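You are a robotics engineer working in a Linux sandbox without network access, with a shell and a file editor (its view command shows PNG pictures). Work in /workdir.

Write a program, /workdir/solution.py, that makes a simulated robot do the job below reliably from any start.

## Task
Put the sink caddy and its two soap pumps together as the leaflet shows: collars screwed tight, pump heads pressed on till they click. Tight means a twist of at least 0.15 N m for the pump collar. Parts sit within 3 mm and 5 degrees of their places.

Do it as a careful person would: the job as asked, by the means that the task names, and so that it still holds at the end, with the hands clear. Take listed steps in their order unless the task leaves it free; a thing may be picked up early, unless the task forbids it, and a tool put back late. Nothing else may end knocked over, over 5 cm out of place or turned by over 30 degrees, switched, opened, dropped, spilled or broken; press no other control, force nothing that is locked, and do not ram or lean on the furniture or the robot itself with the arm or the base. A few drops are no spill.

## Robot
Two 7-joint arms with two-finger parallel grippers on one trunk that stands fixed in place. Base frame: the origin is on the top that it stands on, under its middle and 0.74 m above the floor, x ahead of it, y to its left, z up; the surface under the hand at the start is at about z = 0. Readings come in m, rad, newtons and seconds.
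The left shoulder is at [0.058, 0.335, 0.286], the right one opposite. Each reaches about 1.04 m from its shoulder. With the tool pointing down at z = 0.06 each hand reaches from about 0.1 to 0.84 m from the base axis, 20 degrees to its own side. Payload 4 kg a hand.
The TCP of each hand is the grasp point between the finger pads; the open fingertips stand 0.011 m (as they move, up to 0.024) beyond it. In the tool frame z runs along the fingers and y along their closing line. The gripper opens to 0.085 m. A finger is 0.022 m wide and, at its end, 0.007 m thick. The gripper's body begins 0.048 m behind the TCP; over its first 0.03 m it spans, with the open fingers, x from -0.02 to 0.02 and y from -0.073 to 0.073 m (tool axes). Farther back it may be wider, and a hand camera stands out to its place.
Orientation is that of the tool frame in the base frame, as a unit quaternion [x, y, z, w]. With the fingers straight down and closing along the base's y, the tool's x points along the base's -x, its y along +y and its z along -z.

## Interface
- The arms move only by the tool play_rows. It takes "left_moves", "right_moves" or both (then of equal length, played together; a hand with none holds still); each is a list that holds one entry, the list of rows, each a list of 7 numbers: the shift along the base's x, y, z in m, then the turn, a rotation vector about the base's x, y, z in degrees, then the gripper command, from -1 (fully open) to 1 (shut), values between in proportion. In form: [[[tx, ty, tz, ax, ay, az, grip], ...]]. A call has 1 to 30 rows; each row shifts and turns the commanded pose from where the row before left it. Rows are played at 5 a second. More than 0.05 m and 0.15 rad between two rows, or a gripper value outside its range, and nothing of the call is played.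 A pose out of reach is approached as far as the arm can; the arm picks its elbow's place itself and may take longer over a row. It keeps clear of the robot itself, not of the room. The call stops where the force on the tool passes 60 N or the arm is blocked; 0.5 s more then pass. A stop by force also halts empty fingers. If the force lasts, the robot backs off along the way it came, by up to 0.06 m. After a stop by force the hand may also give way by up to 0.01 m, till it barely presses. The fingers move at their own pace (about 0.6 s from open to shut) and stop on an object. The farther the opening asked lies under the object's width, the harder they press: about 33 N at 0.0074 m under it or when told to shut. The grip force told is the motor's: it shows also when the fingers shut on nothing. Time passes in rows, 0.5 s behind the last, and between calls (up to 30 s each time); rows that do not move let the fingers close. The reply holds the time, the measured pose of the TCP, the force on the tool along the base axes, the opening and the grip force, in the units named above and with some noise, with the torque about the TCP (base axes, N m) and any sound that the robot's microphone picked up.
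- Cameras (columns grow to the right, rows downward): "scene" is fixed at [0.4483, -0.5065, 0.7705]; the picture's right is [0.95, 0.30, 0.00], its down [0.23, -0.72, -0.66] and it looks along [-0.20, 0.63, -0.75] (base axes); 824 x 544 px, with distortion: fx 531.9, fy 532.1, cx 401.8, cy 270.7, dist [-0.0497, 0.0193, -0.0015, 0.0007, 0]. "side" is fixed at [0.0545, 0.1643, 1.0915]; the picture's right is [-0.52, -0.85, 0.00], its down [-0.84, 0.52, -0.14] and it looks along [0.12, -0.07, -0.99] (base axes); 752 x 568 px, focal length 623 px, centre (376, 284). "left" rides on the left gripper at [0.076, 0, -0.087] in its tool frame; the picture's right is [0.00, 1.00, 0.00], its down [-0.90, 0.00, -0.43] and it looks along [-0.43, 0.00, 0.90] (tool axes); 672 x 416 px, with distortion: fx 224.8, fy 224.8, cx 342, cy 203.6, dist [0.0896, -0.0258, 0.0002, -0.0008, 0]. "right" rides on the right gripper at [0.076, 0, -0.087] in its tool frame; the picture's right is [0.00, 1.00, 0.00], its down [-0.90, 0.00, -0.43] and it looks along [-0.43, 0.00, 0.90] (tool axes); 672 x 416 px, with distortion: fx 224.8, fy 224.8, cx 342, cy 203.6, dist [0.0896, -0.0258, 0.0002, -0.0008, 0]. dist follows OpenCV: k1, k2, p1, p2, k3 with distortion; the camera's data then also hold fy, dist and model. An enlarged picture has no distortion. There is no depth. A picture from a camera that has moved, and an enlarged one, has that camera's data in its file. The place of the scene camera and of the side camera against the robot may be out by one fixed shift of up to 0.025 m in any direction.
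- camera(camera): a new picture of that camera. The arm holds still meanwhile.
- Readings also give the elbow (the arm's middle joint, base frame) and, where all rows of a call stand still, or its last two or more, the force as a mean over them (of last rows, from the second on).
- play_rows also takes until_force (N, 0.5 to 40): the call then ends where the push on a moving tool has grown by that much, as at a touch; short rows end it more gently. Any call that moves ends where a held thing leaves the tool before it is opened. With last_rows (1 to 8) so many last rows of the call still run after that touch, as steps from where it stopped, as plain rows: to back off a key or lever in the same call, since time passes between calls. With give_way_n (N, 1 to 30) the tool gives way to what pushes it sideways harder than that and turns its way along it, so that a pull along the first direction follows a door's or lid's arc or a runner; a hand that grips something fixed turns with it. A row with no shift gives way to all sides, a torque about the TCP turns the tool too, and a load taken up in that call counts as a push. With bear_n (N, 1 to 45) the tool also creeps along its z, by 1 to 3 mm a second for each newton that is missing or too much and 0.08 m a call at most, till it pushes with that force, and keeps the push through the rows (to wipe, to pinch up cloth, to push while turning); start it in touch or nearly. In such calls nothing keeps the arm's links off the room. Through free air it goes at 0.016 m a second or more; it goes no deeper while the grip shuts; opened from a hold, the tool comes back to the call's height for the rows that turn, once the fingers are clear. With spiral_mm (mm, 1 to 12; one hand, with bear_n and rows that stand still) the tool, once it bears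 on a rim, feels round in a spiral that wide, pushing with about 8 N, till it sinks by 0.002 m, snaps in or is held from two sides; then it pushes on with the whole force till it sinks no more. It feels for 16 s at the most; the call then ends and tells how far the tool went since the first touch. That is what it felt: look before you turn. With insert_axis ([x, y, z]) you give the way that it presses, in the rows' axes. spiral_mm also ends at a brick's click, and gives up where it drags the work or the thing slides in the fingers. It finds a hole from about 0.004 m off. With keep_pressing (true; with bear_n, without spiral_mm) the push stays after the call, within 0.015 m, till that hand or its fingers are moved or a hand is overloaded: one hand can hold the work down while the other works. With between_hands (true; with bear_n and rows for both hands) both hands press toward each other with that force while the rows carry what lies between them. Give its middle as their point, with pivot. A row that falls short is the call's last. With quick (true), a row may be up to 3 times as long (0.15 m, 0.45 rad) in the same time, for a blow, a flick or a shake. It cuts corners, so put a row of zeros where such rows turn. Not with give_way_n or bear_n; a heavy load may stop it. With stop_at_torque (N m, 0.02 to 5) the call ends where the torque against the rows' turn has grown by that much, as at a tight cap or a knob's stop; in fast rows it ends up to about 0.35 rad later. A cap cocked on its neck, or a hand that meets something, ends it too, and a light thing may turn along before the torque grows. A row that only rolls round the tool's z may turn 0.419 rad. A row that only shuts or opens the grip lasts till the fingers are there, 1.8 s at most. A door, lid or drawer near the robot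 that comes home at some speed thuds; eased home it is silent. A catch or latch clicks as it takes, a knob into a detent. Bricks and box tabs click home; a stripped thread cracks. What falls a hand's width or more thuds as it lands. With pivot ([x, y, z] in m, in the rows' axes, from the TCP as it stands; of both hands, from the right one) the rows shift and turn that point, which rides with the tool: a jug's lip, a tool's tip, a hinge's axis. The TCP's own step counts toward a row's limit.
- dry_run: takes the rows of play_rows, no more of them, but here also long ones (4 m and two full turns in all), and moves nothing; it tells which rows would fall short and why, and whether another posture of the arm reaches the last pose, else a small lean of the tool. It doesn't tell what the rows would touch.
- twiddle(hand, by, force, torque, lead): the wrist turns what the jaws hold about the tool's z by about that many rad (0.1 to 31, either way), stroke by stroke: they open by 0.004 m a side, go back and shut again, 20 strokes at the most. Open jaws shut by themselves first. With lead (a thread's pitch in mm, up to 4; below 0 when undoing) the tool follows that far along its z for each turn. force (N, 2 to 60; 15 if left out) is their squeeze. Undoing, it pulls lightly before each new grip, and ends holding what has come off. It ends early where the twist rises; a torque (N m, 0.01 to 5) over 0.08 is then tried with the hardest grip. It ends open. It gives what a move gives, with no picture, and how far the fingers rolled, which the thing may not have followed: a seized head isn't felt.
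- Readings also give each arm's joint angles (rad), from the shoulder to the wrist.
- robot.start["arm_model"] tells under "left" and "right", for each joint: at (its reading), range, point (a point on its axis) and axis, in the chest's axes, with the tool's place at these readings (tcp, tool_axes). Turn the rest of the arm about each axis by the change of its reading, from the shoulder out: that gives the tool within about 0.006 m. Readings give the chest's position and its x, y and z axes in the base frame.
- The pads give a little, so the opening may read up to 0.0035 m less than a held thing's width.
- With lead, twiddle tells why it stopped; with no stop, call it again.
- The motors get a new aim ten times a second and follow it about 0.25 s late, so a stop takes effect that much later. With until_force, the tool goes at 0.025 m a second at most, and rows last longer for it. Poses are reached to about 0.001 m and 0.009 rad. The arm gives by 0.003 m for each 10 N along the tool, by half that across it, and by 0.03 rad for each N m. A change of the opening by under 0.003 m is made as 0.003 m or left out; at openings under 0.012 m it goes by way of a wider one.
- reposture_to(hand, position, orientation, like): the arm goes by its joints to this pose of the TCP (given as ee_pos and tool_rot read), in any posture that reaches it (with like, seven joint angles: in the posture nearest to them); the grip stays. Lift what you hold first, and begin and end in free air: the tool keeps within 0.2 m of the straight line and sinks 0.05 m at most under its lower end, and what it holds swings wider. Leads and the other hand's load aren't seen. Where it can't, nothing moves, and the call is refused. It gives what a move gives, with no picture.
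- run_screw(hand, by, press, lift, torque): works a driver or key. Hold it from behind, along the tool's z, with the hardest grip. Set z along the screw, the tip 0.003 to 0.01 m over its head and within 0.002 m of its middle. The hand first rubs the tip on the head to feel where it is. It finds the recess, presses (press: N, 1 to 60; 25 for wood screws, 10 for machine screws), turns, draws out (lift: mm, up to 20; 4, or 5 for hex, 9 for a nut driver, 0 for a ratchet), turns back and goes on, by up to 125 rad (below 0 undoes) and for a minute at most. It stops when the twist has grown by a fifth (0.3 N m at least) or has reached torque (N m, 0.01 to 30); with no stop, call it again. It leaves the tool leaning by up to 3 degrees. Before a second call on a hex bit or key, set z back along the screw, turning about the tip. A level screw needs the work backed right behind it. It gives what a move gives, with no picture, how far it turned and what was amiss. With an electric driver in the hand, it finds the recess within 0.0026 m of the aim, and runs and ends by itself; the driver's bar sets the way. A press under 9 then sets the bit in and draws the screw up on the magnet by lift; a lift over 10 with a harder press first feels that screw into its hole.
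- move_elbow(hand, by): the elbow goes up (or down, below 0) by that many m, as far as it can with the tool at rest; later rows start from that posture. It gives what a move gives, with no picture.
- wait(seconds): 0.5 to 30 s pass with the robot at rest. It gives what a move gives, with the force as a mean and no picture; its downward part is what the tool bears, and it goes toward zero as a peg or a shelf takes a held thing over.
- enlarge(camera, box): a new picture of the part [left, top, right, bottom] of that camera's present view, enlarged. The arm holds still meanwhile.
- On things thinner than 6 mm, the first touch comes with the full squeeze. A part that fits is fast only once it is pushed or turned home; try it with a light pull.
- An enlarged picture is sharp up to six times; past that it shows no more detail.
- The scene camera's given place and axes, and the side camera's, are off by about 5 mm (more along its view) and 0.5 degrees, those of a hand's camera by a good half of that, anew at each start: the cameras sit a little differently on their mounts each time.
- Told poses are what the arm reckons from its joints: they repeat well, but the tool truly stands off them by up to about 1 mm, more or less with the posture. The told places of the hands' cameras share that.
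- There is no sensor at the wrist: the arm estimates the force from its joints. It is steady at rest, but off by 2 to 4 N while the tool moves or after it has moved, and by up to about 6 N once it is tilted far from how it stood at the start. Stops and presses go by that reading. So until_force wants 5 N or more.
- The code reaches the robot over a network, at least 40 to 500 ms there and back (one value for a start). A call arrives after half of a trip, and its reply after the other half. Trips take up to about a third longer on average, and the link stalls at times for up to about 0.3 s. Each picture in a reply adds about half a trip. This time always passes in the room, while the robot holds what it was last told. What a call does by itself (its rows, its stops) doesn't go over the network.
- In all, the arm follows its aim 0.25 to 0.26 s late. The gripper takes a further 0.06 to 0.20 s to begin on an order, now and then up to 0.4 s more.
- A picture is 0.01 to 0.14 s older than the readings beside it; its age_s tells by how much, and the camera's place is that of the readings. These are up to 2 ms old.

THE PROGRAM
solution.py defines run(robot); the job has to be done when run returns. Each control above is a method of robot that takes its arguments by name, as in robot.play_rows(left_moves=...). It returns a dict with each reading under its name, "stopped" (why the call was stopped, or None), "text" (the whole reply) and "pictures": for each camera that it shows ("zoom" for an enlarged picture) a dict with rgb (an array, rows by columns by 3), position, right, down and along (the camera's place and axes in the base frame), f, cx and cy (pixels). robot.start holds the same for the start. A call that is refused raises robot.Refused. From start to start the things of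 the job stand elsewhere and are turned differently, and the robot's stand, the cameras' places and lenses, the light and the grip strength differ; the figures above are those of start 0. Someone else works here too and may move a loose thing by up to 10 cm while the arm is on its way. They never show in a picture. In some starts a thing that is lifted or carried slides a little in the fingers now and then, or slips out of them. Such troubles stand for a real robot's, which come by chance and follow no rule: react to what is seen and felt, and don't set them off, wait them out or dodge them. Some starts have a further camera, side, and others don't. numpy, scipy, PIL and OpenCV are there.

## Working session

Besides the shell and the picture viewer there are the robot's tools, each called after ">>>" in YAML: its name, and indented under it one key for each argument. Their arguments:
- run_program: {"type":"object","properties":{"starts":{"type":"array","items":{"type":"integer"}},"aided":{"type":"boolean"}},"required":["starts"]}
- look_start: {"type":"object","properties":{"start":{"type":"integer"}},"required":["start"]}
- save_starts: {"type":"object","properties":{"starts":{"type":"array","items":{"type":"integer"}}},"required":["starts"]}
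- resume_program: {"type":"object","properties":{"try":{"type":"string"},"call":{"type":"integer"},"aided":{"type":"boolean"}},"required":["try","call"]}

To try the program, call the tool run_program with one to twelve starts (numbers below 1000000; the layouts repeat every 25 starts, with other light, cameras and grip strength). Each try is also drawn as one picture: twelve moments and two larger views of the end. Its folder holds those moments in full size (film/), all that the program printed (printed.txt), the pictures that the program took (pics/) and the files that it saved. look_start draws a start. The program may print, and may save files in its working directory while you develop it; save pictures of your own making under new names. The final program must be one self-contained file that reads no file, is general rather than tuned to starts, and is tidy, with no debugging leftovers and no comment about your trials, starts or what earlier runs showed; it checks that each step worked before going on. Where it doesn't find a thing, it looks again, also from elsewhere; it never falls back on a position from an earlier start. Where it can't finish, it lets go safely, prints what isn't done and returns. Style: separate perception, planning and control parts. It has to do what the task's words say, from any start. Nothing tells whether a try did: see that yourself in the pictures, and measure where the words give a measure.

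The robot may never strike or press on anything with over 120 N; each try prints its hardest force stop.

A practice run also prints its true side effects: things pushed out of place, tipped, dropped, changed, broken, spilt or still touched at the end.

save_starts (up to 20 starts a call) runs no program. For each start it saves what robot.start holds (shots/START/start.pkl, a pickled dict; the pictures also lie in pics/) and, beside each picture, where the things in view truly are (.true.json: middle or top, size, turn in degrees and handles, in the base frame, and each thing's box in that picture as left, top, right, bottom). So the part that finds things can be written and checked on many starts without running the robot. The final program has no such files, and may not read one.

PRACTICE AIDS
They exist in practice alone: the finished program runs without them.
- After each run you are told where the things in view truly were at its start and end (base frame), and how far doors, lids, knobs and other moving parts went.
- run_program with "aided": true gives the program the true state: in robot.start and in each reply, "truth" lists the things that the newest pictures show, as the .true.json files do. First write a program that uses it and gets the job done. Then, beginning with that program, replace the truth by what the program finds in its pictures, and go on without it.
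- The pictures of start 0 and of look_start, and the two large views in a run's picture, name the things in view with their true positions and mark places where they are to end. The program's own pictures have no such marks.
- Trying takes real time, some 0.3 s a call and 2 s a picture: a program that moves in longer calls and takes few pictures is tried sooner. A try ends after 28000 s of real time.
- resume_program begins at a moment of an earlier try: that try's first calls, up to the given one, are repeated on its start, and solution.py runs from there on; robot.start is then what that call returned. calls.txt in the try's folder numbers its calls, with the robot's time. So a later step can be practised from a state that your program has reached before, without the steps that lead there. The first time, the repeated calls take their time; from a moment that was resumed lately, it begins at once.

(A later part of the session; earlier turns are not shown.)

```bash
cd /workdir; cat src/60_planning.py
```

```text
# ======================================================================================
# Planning: grasps, clearance and paths
# ======================================================================================

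TRAVEL_HEIGHT = 0.135
TRAVEL_GAP = 0.02
FINGER_PLAY = 0.014
RELEASE_PLAY = 0.007
PITCHES = np.radians([0, 15, -15, 30, -30, 45, -45, 60, -60, 75, -75, 90, -90, 105, -105, 120, -120, 135, -135])


class Trouble(Exception):
    """Something did not go as planned."""


def pad_centre(shape):
    """The point of the tool frame about which the pads hold a part."""
    return UP * (fingertip(shape.width) - 0.008)


def grasp(shape, hold, pitch, side):
    """The tool's pose, in a part's frame, whose fingers reach down to the height `hold`."""
    axes = tool_axes(side, pitch)
    return Pose(UP * (hold + 0.008 * abs(math.cos(pitch)) + 0.011 * abs(math.sin(pitch))) - axes @ pad_centre(shape), axes)


@functools.cache
def grasps_of(shape):
    """Rows of (tool pose, cost, family); grasps of one family cannot be told apart once the part is held."""
    sides = np.radians([0, 15, -15, 30, -30, 180, 165, -165, 150, -150]) if shape is HEAD else shape.turns()
    return [(grasp(shape, hold, pitch, side), 0.3 * rank + (shape is HEAD) * 2 * abs(math.sin(side)),
             (hold, pitch, side * (shape is HEAD)))
            for rank, hold in enumerate(shape.holds) for pitch in PITCHES for side in sides]


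class Berth:
    """Where a part is to be left: its pose there, and how far it slides straight down into it."""

    def __init__(self, shape, pose, depth=0.01):
        self.shape, self.pose, self.depth = shape, pose, depth


class Dock:
    """Where one hand takes or leaves a part: the part's pose there, how it sits in the hand, and the way out.

    The way leads straight up by `depth` and then along `out`, until the part has come up by `rise`.
    """

    def __init__(self, arm, shape, pose, in_hand, depth, cost=0.0, family=None):
        self.arm, self.shape, self.pose, self.in_hand = arm, shape, pose, in_hand
        self.depth, self.cost, self.family, self.out = depth, cost, family, UP
        self.tool = pose @ in_hand.inverse()
        self.rise = max(TRAVEL_HEIGHT - pose.p[2] - (shape.corners @ pose.R[2]).min(), depth + 0.05)

    def above(self, height):
        return self.tool.shifted(UP * min(height, self.depth) + self.out * max(height - self.depth, 0))

    @property
    def hover(self):
        return self.above(self.rise)

    def follow(self, pose):
        """Keeps the open hand's aim on a part that is found a little off."""
        change, centre = pose @ self.pose.inverse(), pad_centre(self.shape)
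        axes = turn(UP, change.yaw) @ self.tool.R
        self.pose, self.tool = pose, Pose(change.apply(self.tool.apply(centre)) - axes @ centre, axes)

    def reseat(self, pose, in_hand):
        """Aims the held part anew at a pose, or at the turn of it that looks the same and is nearest."""
        twist = (pose.inverse() @ self.tool @ in_hand).yaw
        left_over = wrap(twist, 2 * math.pi / self.shape.repeats) if self.shape.repeats else 0.0
        self.pose, self.in_hand = pose.spun(twist - left_over), in_hand
        self.tool = self.pose @ in_hand.inverse()


class Planner:
    """Finds grasps, places and paths that keep clear of everything known."""

    def __init__(self, world, arms):
        self.world, self.arms = world, arms
        self.random = np.random.default_rng(0)
        self.refused = []
        self.visited = {arm.side: [] for arm in arms}
        self.working = None
        self.aside = {}

    # ---- clearance ----

    @staticmethod
    def body(arm, q, opening, load=None, tool=None):
        """Centres, radii and least gaps of the balls that cover hand, load and links at these joint angles."""
        p, R, joints, _ = arm.kinematics.forward(q)
        if tool:
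            p, R = tool.p[None], tool.R[None]
        balls = hand_balls(opening)
        if load is not None:
            balls = np.r_[balls, np.c_[load, np.zeros(len(load)), np.full(len(load), 0.001)]]
        links = [joints[:, 1] + s * (joints[:, 3] - joints[:, 1]) for s in (0.45, 0.6, 0.75, 0.9)]
        links += [joints[:, 3] + s * (joints[:, 5] - joints[:, 3]) for s in np.linspace(0, 1, 7)]
        centres = np.concatenate([p[:, None] + balls[:, :3] @ R.transpose(0, 2, 1), np.stack(links, 1)], 1)
        return (centres, np.r_[balls[:, 3], np.full(len(links), LINK_RADIUS + 0.008)],
                np.r_[balls[:, 4], np.full(len(links), 0.012)])

    def other(self, arm):
        return self.arms[1 - self.arms.index(arm)]

    def gaps(self, arm, q, opening, load=None, ignore=(), other_arm=False):
        """Each ball's room to spare toward the obstacles, and its height over the table.

        The other arm counts where it is now if `other_arm` is set, and else where it stands aside."""
        centres, radii, least = self.body(arm, q, opening, load)
        distance, other = self.world.distance(centres, ignore), self.other(arm)
        joints = other.joints if other_arm else self.aside.get(other.side)
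        if joints is not None:
            balls, sizes, _ = self.body(other, joints[None], other.opening)
            big = sizes > 0.011
            apart = spatial.distance.cdist(centres.reshape(-1, 3), balls[0, big]) - sizes[big] - 0.02
            distance = np.minimum(distance, apart.min(1).reshape(distance.shape))
        return distance - radii - least, centres[..., 2] - radii - least

    def strain(self, arm, poses, opening, load=None, ignore=(), other_arm=False):
        """How awkward each pose is for this arm; infinite where it cannot be taken."""
        p, R = np.array([pose.p for pose in poses]), np.array([pose.R for pose in poses])
        cost = np.full(len(poses), np.inf)
        q, room = arm.kinematics.inverse(p, R)
        reached = np.flatnonzero(room > 0.04)
        for rows in np.array_split(reached, 1 + len(reached) // 400) if len(reached) else ():
            gap, height = self.gaps(arm, q[rows], opening, load, ignore, other_arm)
            near = np.exp(-np.maximum(gap, 0) / 0.006)
            crowding = 0.03 * near.sum(1) + 0.4 * near[:, :FINGERTIP_BALLS].max(1) + 2 * near[:, FINGERTIP_BALLS:].max(1)
            posture = 2 * np.exp(-room[rows] / 0.15) + 0.6 * np.exp(-(q[rows, 1] / 0.15) ** 2)
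            cost[rows] = np.where((gap.min(1) > 0) & (height.min(1) > -0.002), crowding + posture, np.inf)
        for side, pose in self.refused:
            if side == arm.side:
                cost += (np.linalg.norm(p - pose.p, axis=1) < 0.05) * (1 + 3 * (np.sum(R * pose.R, (1, 2)) > 2.8))
        return cost

    def refuse(self, arm, pose):
        """Makes a pose that did not work out, and those like it, a poorer choice."""
        self.refused.append((arm.side, pose))

    # ---- taking and leaving parts ----

    def rate(self, docks, play, ignore):
        """Those of one arm's docks that it can reach and draw out of, cheapest first."""
        docks = [dock for dock in docks if abs(dock.tool.R[2, 1]) < 0.2 and dock.tool.R[2, 2] < 0.05]
        if not docks:
            return []
        arm, shape = docks[0].arm, docks[0].shape
        opening = min(shape.width + play, WIDEST_OPENING)

        def passing(docks, share, weight):
            poses = [dock.above(dock.rise * share) for dock in docks]
            for dock, cost in zip(docks, self.strain(arm, poses, opening, ignore=ignore) if docks else ()):
                dock.cost += weight * cost
            return [dock for dock in docks if np.isfinite(dock.cost)]

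        docks = passing(docks, 0, 1)
        for dock in list(docks):
            tilt = math.acos(min(1, -dock.tool.R[2, 2]))
            dock.cost += tilt * (1.2 if dock.tool.R[2, 0] > 0 else 1.6)
            if 0.2 < tilt < 1.25:
                docks.append(copy.copy(dock))
                docks[-1].out, docks[-1].cost = dock.tool.R[:, 2] / dock.tool.R[2, 2], dock.cost + 1
        for share in (1, 0.7, 0.45, 0.25, 0.1):
            docks = passing(docks, share, 0.2)
        return sorted((dock for dock in docks if dock.out is UP or self.carries_clear(dock, ignore)), key=lambda d: d.cost)

    def carries_clear(self, dock, ignore):
        corners = dock.in_hand.apply(dock.shape.corners)
        swept = [dock.above(height).apply(corners) for height in np.linspace(dock.depth + 0.01, dock.rise, 8)]
        return self.world.distance(np.array(swept), ignore).min() > 0.003

    def picks(self, part):
        """The docks at which either arm can take a part, cheapest first."""
        return sorted((dock for arm in self.arms for dock in self.picks_by(arm, part)), key=lambda dock: dock.cost)

    def picks_by(self, arm, part):
        shape, depth = part.shape, 0.01
        while part.carrier and part.carrier.distance(part.corners + UP * depth).min() < 0.004:
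            depth += 0.005
        tips = hand_balls(shape.width)[:FINGERTIP_BALLS]
        docks = []
        for tool, cost, family in grasps_of(shape):
            tool = part.pose @ tool
            if abs(tool.R[2, 1]) < 0.1 and tool.R[2, 2] < 0.05:
                tool = tool.raised(max(0.0, 0.0015 - (tool.apply(tips[:, :3])[:, 2] - tips[:, 3]).min()))
                cost += 0.3 * (arm is not self.working) + 0.05 * np.abs(tool.R - arm.pose.R).sum()
                docks.append(Dock(arm, shape, part.pose, tool.inverse() @ part.pose, depth, cost, family))
        return self.rate(docks, FINGER_PLAY, (part,))

    def puts(self, arm, in_hand, berth, ignore=()):
        """The docks at which this arm can leave a part that it holds like this, cheapest first."""
        docks = [Dock(arm, berth.shape, berth.pose.spun(angle), in_hand, berth.depth) for angle in berth.shape.turns()]
        for dock in docks:
            dock.cost = 0.05 * np.abs(dock.tool.R - arm.pose.R).sum()
        return self.rate(docks, RELEASE_PLAY, ignore)

    def best_pick(self, part, berth, picks=None):
        """The cheapest pick after which the same hand can leave the part in the berth, and the cost of both."""
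        best, least, tried = None, np.inf, set()
        for pick in picks or self.picks(part):
            if pick.cost < least and (pick.arm, pick.family) not in tried:
                tried.add((pick.arm, pick.family))
                puts = self.puts(pick.arm, pick.in_hand, berth, (part,))
                if puts and pick.cost + puts[0].cost < least:
                    best, least = pick, pick.cost + puts[0].cost
        return best, least

    def free_spots(self, near, radius, ignore=()):
        """Points of the bare table with this much room around them; open ones near a point come first."""
        room = self.world.room
        spots = room.ground[::3, ::3][(grown(room.hull, -8) & grown(room.bare, 4))[::3, ::3]]
        gap = np.minimum(self.world.distance(spots + UP * 0.015, ignore), self.world.distance(spots + UP * 0.1, ignore))
        cost = np.where(gap > radius, np.linalg.norm((spots - near)[:, :2], axis=1) - 4 * gap, np.inf)
        while cost.min() < np.inf:
            spot = spots[cost.argmin()]
            cost[np.linalg.norm(spots - spot, axis=1) < 0.07] = np.inf
            yield spot

    def resting_places(self, shape, near, ignore=()):
        """Berths on the bare table: upright ones for a part that can stand, and lying ones for one that can lie."""
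        rests = [rest for rest in shape.rests if rest.R[2, 2] > -0.9]
        for spot in itertools.islice(self.free_spots(near, min(shape.extent + 0.02, 0.07), ignore), 14):
            for rest in rests:
                for yaw in [0.0] if rest.R[2, 2] > 0.99 and shape.repeats in (0, 4) else np.arange(6) * math.pi / 3:
                    pose = upright(spot, yaw) @ rest
                    if self.world.distance(pose.apply(shape.corners), ignore).min() > 0.012:
                        yield Berth(shape, pose)

    def detour(self, part, berth, picks):
        """One of the picks, and a place on the table from where the part can be taken anew and brought to its berth."""
        options = []
        for stop in self.resting_places(part.shape, (part.pose.p + berth.pose.p) / 2, (part,)) if picks else ():
            pick, cost = self.best_pick(part, stop, picks)
            if pick:
                self.world.lose(part)
                onward = self.best_pick(Part(part.shape, stop.pose), berth)[1]
                self.world.move(part, part.pose)
                options.append((cost + min(onward, 20 - 5 * stop.pose.R[2, 2]), pick, stop))
                if sum(option[0] < 10 for option in options) >= 3:
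                    break
        return min(options, key=lambda option: option[0])[1:] if options else (None, None)

    def clearing(self, part):
        """A loose neighbour that keeps the hands from a part, with a pick for it and a berth farther off; or None."""
        def is_spared_by(neighbour):
            neighbour.known = False
            picks = self.picks(part)
            neighbour.known = True
            return bool(picks)

        gaps = {other: part.distance(other.corners).min() for other in self.world.placed
                if other is not part and not other.carrier and other.shape not in (CADDY, STAND)}
        for neighbour in sorted((n for n in gaps if gaps[n] < 0.1), key=lambda n: gaps[n] - is_spared_by(n)):
            picks = self.picks(neighbour)
            for stop in self.resting_places(neighbour.shape, neighbour.pose.p) if picks else ():
                if part.distance(stop.pose.p) > 0.12 and stop.pose.R[2, 2] > neighbour.pose.R[2, 2] - 0.5:
                    pick, _ = self.best_pick(neighbour, stop, picks)
                    if pick:
                        return neighbour, pick, stop
        return None

    def stroke(self, arm, collar, opening):
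        """The dock at which this arm begins its longest free clockwise turn of a collar, and that turn's angle."""
        bearing = math.atan2(*(collar.pose.p - arm.kinematics.shoulder)[1::-1])
        step = math.radians(10)
        tools = [upright(collar.pose.p) @ grasp(COLLAR, 0.004, 0.0, bearing - k * step) for k in range(-15, 16)]
        cost = sum(self.strain(arm, [tool.raised(h) for tool in tools], opening, ignore=(collar,)) for h in (0, 0.04, 0.08))
        runs = [(count * step - 0.5 * cost[first:first + count + 1].mean(), first, count)
                for first in range(len(tools)) for count in range(5, 18) if first + count < len(tools)]
        merit, first, count = max(runs)
        return Dock(arm, COLLAR, collar.pose, tools[first].inverse() @ collar.pose, 0.025, 3 - merit), count * step

    # ---- paths ----

    def glide(self, a, b):
        """Joint angles at short steps from a to b."""
        return np.linspace(a, b, 3 + int(np.abs(b - a) @ [50, 50, 25, 35, 15, 15, 8]))

    def way_points(self, arm, goal):
        """Poses worth passing through on the way to a goal: near both ends, drawn in, and anywhere between."""
        post = arm.kinematics.shoulder * [1, 1, 0]
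        poses, bearings = [], []
        for end in (arm.pose, goal):
            bearings.append(math.atan2(*(end.p - post)[1::-1]))
            poses += [end.raised(height) for height in (0.04, 0.08, 0.14, 0.22)]
            poses += [end.shifted(-end.R[:, 2] * back) for back in (0.05, 0.12)]
            poses += [Pose(post + heading(bearings[-1]) * reach + UP * 0.3, axes)
                      for reach in (0.19, 0.23) for axes in (end.R, tool_axes(end.yaw))]
            for shift, spin in self.random.normal(size=(30, 2, 3)) * [[0.07, 0.07, 0.04], [0.15, 0.15, 0.6]]:
                poses.append(Pose(end.p + shift + UP * 0.04, Rotation.from_rotvec(spin).as_matrix() @ end.R))
        for _ in range(200):
            bearing = self.random.uniform(min(bearings) - 0.5, max(bearings) + 0.5)
            p = post + heading(bearing) * (0.15 + 0.44 * self.random.random() ** 1.5)
            axes = tool_axes(bearing + self.random.uniform(-2.6, 2.6))
            poses.append(Pose(p + UP * self.random.uniform(0.2, 0.48), axes))
        return poses + self.visited[arm.side][-30:]

    @staticmethod
    def shortest_way(nodes, linked):
        """Indices that lead from the first node to the second over near neighbours that are `linked`, or None."""
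        lengths = spatial.distance.cdist(*[nodes * [0.4, 0.5, 0.2, 0.35, 0.2, 0.2, 0.1]] * 2) + 0.01
        near = lengths.argsort(1).argsort(1) < np.r_[50, 50, np.full(len(nodes) - 2, 14)][:, None]
        lengths *= near | near.T
        for _ in range(600):
            _, before = csgraph.dijkstra(lengths, indices=0, return_predecessors=True)
            way = [1]
            while way[0] > 0:
                way.insert(0, before[way[0]])
            if way[0] < 0:
                return None
            broken = [(i, j) for i, j in zip(way, way[1:]) if not linked(i, j)]
            if not broken:
                return way
            for i, j in broken:
                lengths[i, j] = lengths[j, i] = 0
        return None

    def route(self, arm, goal):
        """Joint angles of the corners of a free path to the goal, or None."""
        last, room = arm.kinematics.solve(goal)
        nodes = np.array([arm.joints, last])

        def margins(q):
            gap, height = self.gaps(arm, q, arm.opening, arm.load, other_arm=True)
            return gap.min(1), height.min(1)

        end_gaps, end_heights = margins(nodes)
        if room <= 0 or end_gaps[1] < -0.003:
            return None

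        def free(q):
            gap, height = margins(q)
            away = spatial.distance.cdist(arm.kinematics.forward(q)[0], [arm.pose.p, goal.p])
            return ((gap > np.minimum((end_gaps - 0.003 + 0.08 * away).min(1), TRAVEL_GAP))
                    & (height > np.minimum((end_heights + 0.3 * away).min(1), TRAVEL_HEIGHT) - 0.012))

        @functools.cache
        def linked(i, j):
            return free(self.glide(nodes[i], nodes[j])).all()

        way = [0, 1]
        if not linked(0, 1):
            poses = self.way_points(arm, goal)
            q, room = arm.kinematics.inverse(np.array([w.p for w in poses]), np.array([w.R for w in poses]))
            q = q[(room > 0.06) & (np.abs(q[:, 1]) > 0.06)]
            nodes = np.r_[nodes, q[free(q)]]
            way = self.shortest_way(nodes, linked)
            if way is None:
                return None
        corners = [0]
        while corners[-1] != 1:
            corners.append(next(j for j in reversed(way) if linked(corners[-1], j)))
        self.visited[arm.side] += [Pose(*pose) for pose in zip(*arm.kinematics.forward(nodes[corners[:-1]])[:2])]
        return list(nodes[corners])

    def parking(self, arm):
        """Poses, best first, where an idle arm stands aside on its own side."""
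        shoulder = arm.kinematics.shoulder
        outward = math.copysign(1, shoulder[1])
        options = [(bearing, reach, side) for bearing in np.radians([75, 90, 60, 110, 130, 45, 150, 25, 0])
                   for reach in (0.46, 0.4, 0.33, 0.2) for side in (0, -1.5, 1.5)]
        poses = [Pose(shoulder * [1, 1, 0] + heading(outward * b) * r + UP * 0.36, tool_axes(outward * b + s))
                 for b, r, s in options]
        cost = self.strain(arm, poses, WIDEST_OPENING, arm.load) + [abs(b - 1.3) - 4 * r + 0.1 * abs(s) for b, r, s in options]
        cost += 6 * self.world.room.off_table(np.array([pose.p for pose in poses]))
        best = [poses[i] for i in np.argsort(cost)[:6] if np.isfinite(cost[i])]
        if best:
            self.aside[arm.side] = arm.kinematics.solve(best[0])[0]
        return best
```

```bash
cd /workdir; cat src/70_control.py src/73_handling.py
```

```text
# ======================================================================================
# Control: one arm
# ======================================================================================

class OutOfReach(Trouble):
    """The arm did not get to where it was sent."""


class Slipped(Trouble):
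    """The held part left the fingers."""


class Arm:
    """Drives one arm and keeps track of its readings and of what it holds."""

    FELL_SHORT = "it fell short of its aim"

    def __init__(self, robot, side):
        self.robot, self.side = robot, side
        self.kinematics = Kinematics(robot.start, side)
        self.held = self.in_hand = None
        self.squeeze, self.sounds, self.swaying = -1.0, "", False
        self.read(robot.start)

    def read(self, reply):
        reading = {key[len(self.side) + 1:]: value for key, value in reply.items() if key.startswith(self.side)}
        self.pose = Pose(reading["ee_pos"], Rotation.from_quat(reading["tool_rot"]).as_matrix())
        self.joints, self.opening = np.array(reading["joint angles"]), reading["gripper_width"]
        self.sounds += "".join(line for line in reply["text"].splitlines() if line.startswith("heard"))
        if self.held and self.opening < self.held.shape.width - 0.005:
            name = self.let_go().shape.name
            raise Slipped(f"the {name} slipped out of the {self.side} hand")
        return reply

    @property
    def carried(self):
        """The pose of the held part."""
        return self.pose @ self.in_hand

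    @property
    def load(self):
        """The corners of the held part in the tool frame."""
        return self.in_hand.apply(self.held.shape.corners) if self.held else None

    def let_go(self):
        """Notes that the part is no longer held, and where it was last."""
        part, self.held = self.held, None
        part.pose = self.carried
        return part

    def rows_through(self, poses, step):
        rows, last = [], self.pose
        for pose in poses:
            shift, spin = last.step_to(pose)
            count = max(1, math.ceil(max(np.linalg.norm(shift) / step, np.linalg.norm(spin) / min(0.14, 8 * step))))
            rows += [[*(shift / count).tolist(), *np.degrees(spin / count).tolist(), self.squeeze]] * count
            last = pose
        return rows

    def play(self, rows, **options):
        """Plays rows and tells why they did not get to their end, if they did not."""
        for first in range(0, len(rows), 30):
            batch, aim = rows[first:first + 30], self.pose
            for row in batch:
                aim = Pose(aim.p + row[:3], Rotation.from_rotvec(row[3:6], degrees=True).as_matrix() @ aim.R)
            self.swaying = np.abs(np.array(batch)[-2:, :6]).max() > 1e-6
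            reply = self.read(self.robot.play_rows(**{self.side + "_moves": [batch]}, **options))
            shift, spin = self.pose.step_to(aim)
            if reply["stopped"] or np.linalg.norm(shift) > 0.006 or np.linalg.norm(spin) > 0.05:
                return reply["stopped"] or self.FELL_SHORT
        return None

    def move(self, *poses, step=0.03):
        """Straight moves through free air."""
        stopped = self.play(self.rows_through(poses, step))
        if stopped == self.FELL_SHORT and math.dist(self.pose.p, poses[-1].p) < 0.02:
            stopped = self.play(self.rows_through(poses[-1:], step))
        if stopped:
            raise OutOfReach(f"the {self.side} arm was stopped: {stopped}")

    def settle(self, goal):
        """A straight move that is then put right, to end exactly at the goal."""
        for _ in range(3):
            shift, spin = self.pose.step_to(goal)
            if np.linalg.norm(shift) > 0.0003 or np.linalg.norm(spin) > 0.004:
                self.move(goal, goal, goal, step=0.02)

    def steady(self):
        """Lets the arm come to rest; a move's last reading is taken a little before that."""
        if self.swaying:
            self.rest(0.5)

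    def follow(self, corners, goal):
        """Follows a path that is straight in the joints between its corners.

        Rows lead only the tool, so a stretch on which the elbow would stray is gone by the joints."""
        ends = [a + (b - a) * (k + 1) / count for a, b in zip(corners, corners[1:])
                for count in [1 + int(abs(b[0] - a[0]) / 1.3)] for k in range(count)]
        for end in ends:
            path = np.linspace(self.joints, end, 40)
            p, R, _, _ = self.kinematics.forward(path)
            last = goal if end is ends[-1] else Pose(p[-1], R[-1])
            if self.kinematics.drift(path) < 0.35 or not self.reposture(last, end):
                spin = Rotation.from_matrix(R[1:] @ R[:-1].transpose(0, 2, 1)).magnitude()
                effort = np.r_[0, np.cumsum(np.maximum(np.linalg.norm(np.diff(p, axis=0), axis=1) / 0.04, spin / 0.13))]
                shares = np.interp(np.linspace(0, effort[-1], math.ceil(effort[-1]) + 2)[1:], effort, np.linspace(0, 1, 40))
                p, R, _, _ = self.kinematics.forward(path[0] + shares[:, None] * (end - path[0]))
                self.move(*(Pose(*pose) for pose in zip(p[:-1], R[:-1])), last, step=0.048)

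    def reposture(self, goal, joints):
        """Goes to a pose by the joints; tells whether the robot took that on."""
        try:
            reply = self.robot.reposture_to(hand=self.side, position=goal.p.tolist(), like=joints.tolist(),
                                            orientation=Rotation.from_matrix(goal.R).as_quat().tolist())
        except self.robot.Refused:
            return False
        self.swaying = True
        if self.read(reply)["stopped"] or np.linalg.norm(self.pose.p - goal.p) > 0.012:
            raise OutOfReach(f"the {self.side} arm was stopped on its way: {reply['stopped']}")
        return True

    def feel(self, *poses, force=6.0, step=0.0025):
        """Moves until the tool touches something; tells whether it did."""
        return self.play(self.rows_through(poses, step), until_force=force) is not None

    def wiggle_in(self):
        """Bears down on a rim and feels round for the way in."""
        self.play([[0, 0, 0, 0, 0, 0, self.squeeze]] * 2, bear_n=8, spiral_mm=3, insert_axis=[0, 0, -1])

    def roll(self, angle):
        """Turns the hand about its own axis."""
        count = 1 + int(abs(angle) / 0.4)
        stopped = self.play([[0, 0, 0, *np.degrees(self.pose.R[:, 2] * angle / count).tolist(), self.squeeze]] * count)
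        if stopped:
            raise OutOfReach(f"the {self.side} hand could not turn: {stopped}")

    def twist(self, angle, torque, lead):
        """Turns what is between the fingers and ends open. Gives how far they rolled and why they stopped."""
        reply = self.read(self.robot.twiddle(hand=self.side, by=angle, force=15, torque=torque, lead=lead))
        self.squeeze = self.command_for(self.opening)
        return reply["fingers rolled"], reply["stopped"]

    @staticmethod
    def command_for(opening):
        return float(np.clip(1 - 2 * opening / WIDEST_OPENING, -1, 1))

    def set_opening(self, opening):
        if self.squeeze != self.command_for(opening):
            self.squeeze = self.command_for(opening)
            self.play([[0, 0, 0, 0, 0, 0, self.squeeze]])

    def rest(self, seconds):
        self.swaying = False
        self.read(self.robot.wait(seconds=seconds))


# ======================================================================================
# Control: taking, fitting and leaving parts
# ======================================================================================

class Blocked(Trouble):
    """The held part would not go into its seat."""


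class Handling:
    """The robot's skills, each guided by sight and checked by touch."""

    PECKS = (0.0, 0.0, 0.0015, -0.0015, 0.003, -0.003)
    TIGHT = 0.25
    THREAD_LEAD = 3

    def __init__(self, world, planner, eyes, inspector):
        self.world, self.planner, self.eyes, self.inspector = world, planner, eyes, inspector
        self.parked, self.dock = set(), None

    # ---- getting about ----

    def travel(self, arm, goal):
        self.parked.discard(arm)
        route = self.planner.route(arm, goal)
        try:
            if route is None:
                raise OutOfReach(f"the {arm.side} arm has no free way there")
            arm.follow(route, goal)
        except OutOfReach:
            self.planner.refuse(arm, goal)
            raise

    def park(self, arm):
        for pose in () if arm in self.parked else self.planner.parking(arm):
            with contextlib.suppress(OutOfReach):
                self.travel(arm, pose)
                self.parked.add(arm)
                return

    def enter(self, dock):
        """Brings the hand over a dock, with the other arm out of its way."""
        self.park(self.planner.other(dock.arm))
        self.planner.working = dock.arm
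        self.travel(dock.arm, dock.hover)
        self.dock = dock

    def rise_to(self, height):
        """Draws the hand out along its dock's way, slowly while it is close to the seat."""
        dock, arm = self.dock, self.dock.arm
        straight = dock.above(min(height, dock.depth)).p[2] - arm.pose.p[2]
        if straight > 0.001:
            arm.move(arm.pose.raised(straight), step=0.012)
        if height > dock.depth:
            arm.move(dock.above(height))

    def withdraw(self):
        """Brings the hand back to free air from the dock that it is at."""
        if self.dock:
            if not self.dock.arm.held and self.dock.arm.squeeze == 1:
                self.dock.arm.set_opening(self.dock.shape.width + RELEASE_PLAY)
            self.rise_to(self.dock.rise)
            self.dock = None

    # ---- aiming ----

    def clear_view(self, part):
        """The height over the dock from which the camera sees the part's top past the fingertips."""
        tips = self.dock.tool.apply(pad_centre(part.shape))[2] - 0.008
        return min(part.corners[:, 2].max() - tips + 0.012 + 0.85 * part.shape.width, self.dock.rise)

    def sight(self, part, earlier=(), **leeway):
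        """Measures a part from a close picture and any earlier ones, and gives them all."""
        arm = self.dock.arm
        pictures = [*earlier, self.eyes.close(arm, part.exposed)]
        if self.inspector.measure(part, pictures, 0.0015 if any(earlier) else 0.003, **leeway) is False:
            self.planner.refuse(arm, self.dock.hover)
            self.inspector.give_up(part)
            raise Trouble(f"the {part.shape.name} is not where it was")
        return pictures

    def reach_for(self, part, dock, opening):
        """Lowers the open hand around a part."""
        arm = dock.arm
        arm.set_opening(opening)
        self.enter(dock)
        pictures = self.sight(part)
        dock.follow(part.pose)
        arm.move(dock.above(self.clear_view(part)))
        self.sight(part, pictures, least=0.42)
        dock.follow(part.pose)
        over = max(part.corners[:, 2].max() - dock.tool.apply(pad_centre(part.shape))[2] + 0.016, 0.01)
        arm.settle(dock.above(over))
        if arm.feel(dock.above(min(over, dock.depth)), dock.tool, force=8, step=0.005):
            self.planner.refuse(arm, dock.tool)
            raise Trouble(f"the fingers met something beside the {part.shape.name}")

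    def grip(self, part):
        dock, arm = self.dock, self.dock.arm
        arm.set_opening(0)
        if abs(arm.opening - part.shape.width) > 0.004:
            self.planner.refuse(arm, dock.tool)
            raise Trouble(f"the fingers did not close on the {part.shape.name}")
        arm.held, arm.in_hand = part, dock.in_hand.shifted((dock.tool.p - arm.pose.p) @ arm.pose.R * [1, 0, 1])
        part.known, part.carrier, arm.sounds = False, None, ""

    def release(self, pose, carrier=None):
        part = self.dock.arm.let_go()
        part.carrier = carrier
        self.world.move(part, pose)
        self.dock.arm.set_opening(part.shape.width + RELEASE_PLAY)
        return part

    # ---- taking and leaving ----

    def take(self, part, dock):
        self.reach_for(part, dock, part.shape.width + FINGER_PLAY)
        self.grip(part)
        self.withdraw()

    def bring(self, arm, berth):
        """Carries the held part over a berth; tells whether the arm can leave it there."""
        docks = self.planner.puts(arm, arm.in_hand, berth)
        if docks:
            self.enter(docks[0])
        return bool(docks)

    def check_hold(self, pose):
        """Aims the held part at a pose, as it sits in the fingers now. A spring's coils would mislead the fit."""
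        arm = self.dock.arm
        if arm.held.shape is not SPRING:
            self.inspector.measure_held(arm)
        self.dock.reseat(pose, arm.in_hand)

    def set_down(self, arm, berths):
        """Leaves the held part on the table, at the first of the berths that the arm can reach."""
        berth = next((berth for berth in berths if self.bring(arm, berth)), None)
        if not berth:
            raise Trouble(f"there is no room to put the {arm.held.shape.name} down")
        self.check_hold(berth.pose)
        arm.move(self.dock.above(0.02), step=0.02)
        arm.feel(self.dock.above(-0.003 if berth.shape is SPRING else -0.008))
        self.release(berth.pose)
        self.withdraw()

    def aim_at(self, step):
        """Measures the step's guide from beside the held part and from right over it."""
        dock, arm, guide = self.dock, self.dock.arm, step.guide.part
        aside = dock.hover.shifted(-0.035 * heading(math.atan2(*(dock.tool.R @ [0.076, 0, -0.1])[1::-1])))
        self.rise_to(dock.rise)
        if guide.shape is not CADDY and np.isfinite(self.planner.strain(arm, [aside], arm.opening, arm.load)[0]):
            arm.move(aside)
        pictures = {part: self.sight(part) for part in dict.fromkeys([step.carrier, guide])}
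        dock.reseat(step.seat, arm.in_hand)
        arm.move(dock.above(step.depth + 0.045))
        for part, earlier in pictures.items():
            self.sight(part, earlier)
        self.check_hold(step.seat)

    def fit(self, arm, step):
        """Puts the held part into its seat, trying a little to either side where it catches."""
        if not self.bring(arm, step.berth):
            raise Blocked(f"the {step.name} cannot be fitted as it is held")
        way_in = {SPRING: self.drop_in, COLLAR: self.slip_over, HEAD: self.press_on}.get(step.shape, self.slide_in)
        for peck in self.PECKS:
            self.aim_at(step)
            self.dock.reseat(step.seat.shifted(peck * np.cross(UP, arm.pose.R[:, 1])), arm.in_hand)
            if way_in(step):
                pose = upright(arm.carried.p, self.dock.pose.yaw)
                step.part = self.release(step.home if step.shape in (SPRING, HEAD, CUP) else pose, step.carrier)
                return
        self.planner.refuse(arm, self.dock.tool)
        raise Blocked(f"the {step.name} does not go in")

    def lower(self, start, end, **touch):
        """Feels down between two heights over the seat, and gives the height at which the part has stopped."""
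        dock, arm = self.dock, self.dock.arm
        if start:
            arm.settle(dock.above(start))
        arm.feel(arm.pose.raised(dock.above(end).p[2] - arm.pose.p[2]), **touch)
        return arm.carried.p[2] - dock.pose.p[2]

    def slide_in(self, step):
        """For a part that goes in until it stands, or until the hand has no room to follow it."""
        end = 0.0 if step.sinks else -0.01
        left = self.lower(step.depth + 0.006, end, step=0.003)
        if left < -0.009 and step.shape is PLUNGER:
            for spring in self.world.family(step.carrier)[1:]:
                self.world.detach(spring)
            raise Blocked(f"there is no spring under the {step.name}")
        if left > 0.005 and step.guide.shape is CADDY:
            self.dock.arm.wiggle_in()
            left = self.lower(None, end, step=0.003)
        return left < 0.005

    def drop_in(self, step):
        """For the spring, which is let go once it is well inside the barrel; any touch means that it is not."""
        dock, arm = self.dock, self.dock.arm
        arm.settle(dock.above(step.depth + 0.014))
        return not arm.feel(dock.tool, force=5, step=0.002)

    def slip_over(self, step):
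        """For the collar: over the plunger's rod first, and then onto the bottle's neck."""
        dock, arm = self.dock, self.dock.arm
        if self.lower(step.depth + 0.006, 0.018, step=0.003) > 0.021:
            return False
        dock.reseat(Pose([*step.carrier.top[:2], dock.pose.p[2]], dock.pose.R), arm.in_hand)
        return self.lower(0.012, -0.006, step=0.002) < 0.0035

    def press_on(self, step):
        """For the head, which goes onto the rod and is pressed till it clicks."""
        if self.lower(step.depth + 0.006, 0.0, step=0.002) > 0.0105:
            return False
        self.press_home()
        return True

    def press_home(self):
        arm = self.dock.arm
        for force in (12, 18, 26):
            if "snap" not in arm.sounds:
                arm.feel(arm.pose.raised(-0.016), force=force, step=0.001)

    # ---- finishing ----

    def confirm(self, step):
        """Looks, while drawing back, whether a part sits in its seat. A spring is out of sight there."""
        part, seen = step.part, None
        for height in () if part.shape is SPRING else (self.clear_view(part), self.dock.rise):
            self.rise_to(height)
            seen = self.inspector.measure(part, [self.eyes.close(self.dock.arm, part.exposed)], 0.002, height=0.003)
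            if seen:
                break
        self.withdraw()
        if seen is False:
            self.world.detach(part)
        if seen is False or not step.holds(part):
            step.part = None
            raise Trouble(f"the {step.name} is not in its seat")

    def straighten(self, step):
        """Takes hold of a head where it sits, turns its spout to the front and presses it home."""
        head = step.part
        dock, _ = self.planner.best_pick(head, step.berth)
        if not dock:
            raise Trouble(f"no hand can get at the {step.name}")
        self.reach_for(head, dock, HEAD.width + FINGER_PLAY)
        self.grip(head)
        arm = dock.arm
        dock.reseat(Pose(dock.pose.p, turn(UP, step.home.yaw - dock.pose.yaw) @ dock.pose.R), arm.in_hand)
        arm.settle(dock.tool)
        if dock.pose.p[2] > step.home.p[2] + 0.002:
            self.press_home()
        self.release(step.home, step.carrier)

    def screw(self, step):
        """Turns a collar, stroke by stroke, until it is tight."""
        collar = step.part
        dock, stroke = min((self.planner.stroke(arm, collar, SCREWING_OPENING) for arm in self.planner.arms),
                           key=lambda choice: choice[0].cost + 0.3 * (choice[0].arm is not self.planner.working))
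        if not np.isfinite(dock.cost):
            raise Trouble(f"no hand can turn the {step.name}")
        arm = dock.arm
        self.reach_for(collar, dock, SCREWING_OPENING)
        start = Pose([*dock.tool.p[:2], step.carrier.top[2] + fingertip(COLLAR.width)], dock.tool.R)
        turned = 0.0
        while turned < 10 * math.pi:
            rolled, stopped = arm.twist(stroke, self.TIGHT, self.THREAD_LEAD)
            turned += rolled
            if stopped:
                break
            arm.roll(-rolled)
            arm.settle(start)
        self.dock.tool = arm.pose
        if not stopped or "torque" not in stopped:
            raise Trouble(f"the {step.name} does not get tight: {stopped}")
        self.world.move(collar, collar.pose.raised(step.home.p[2] - collar.pose.p[2]))
```

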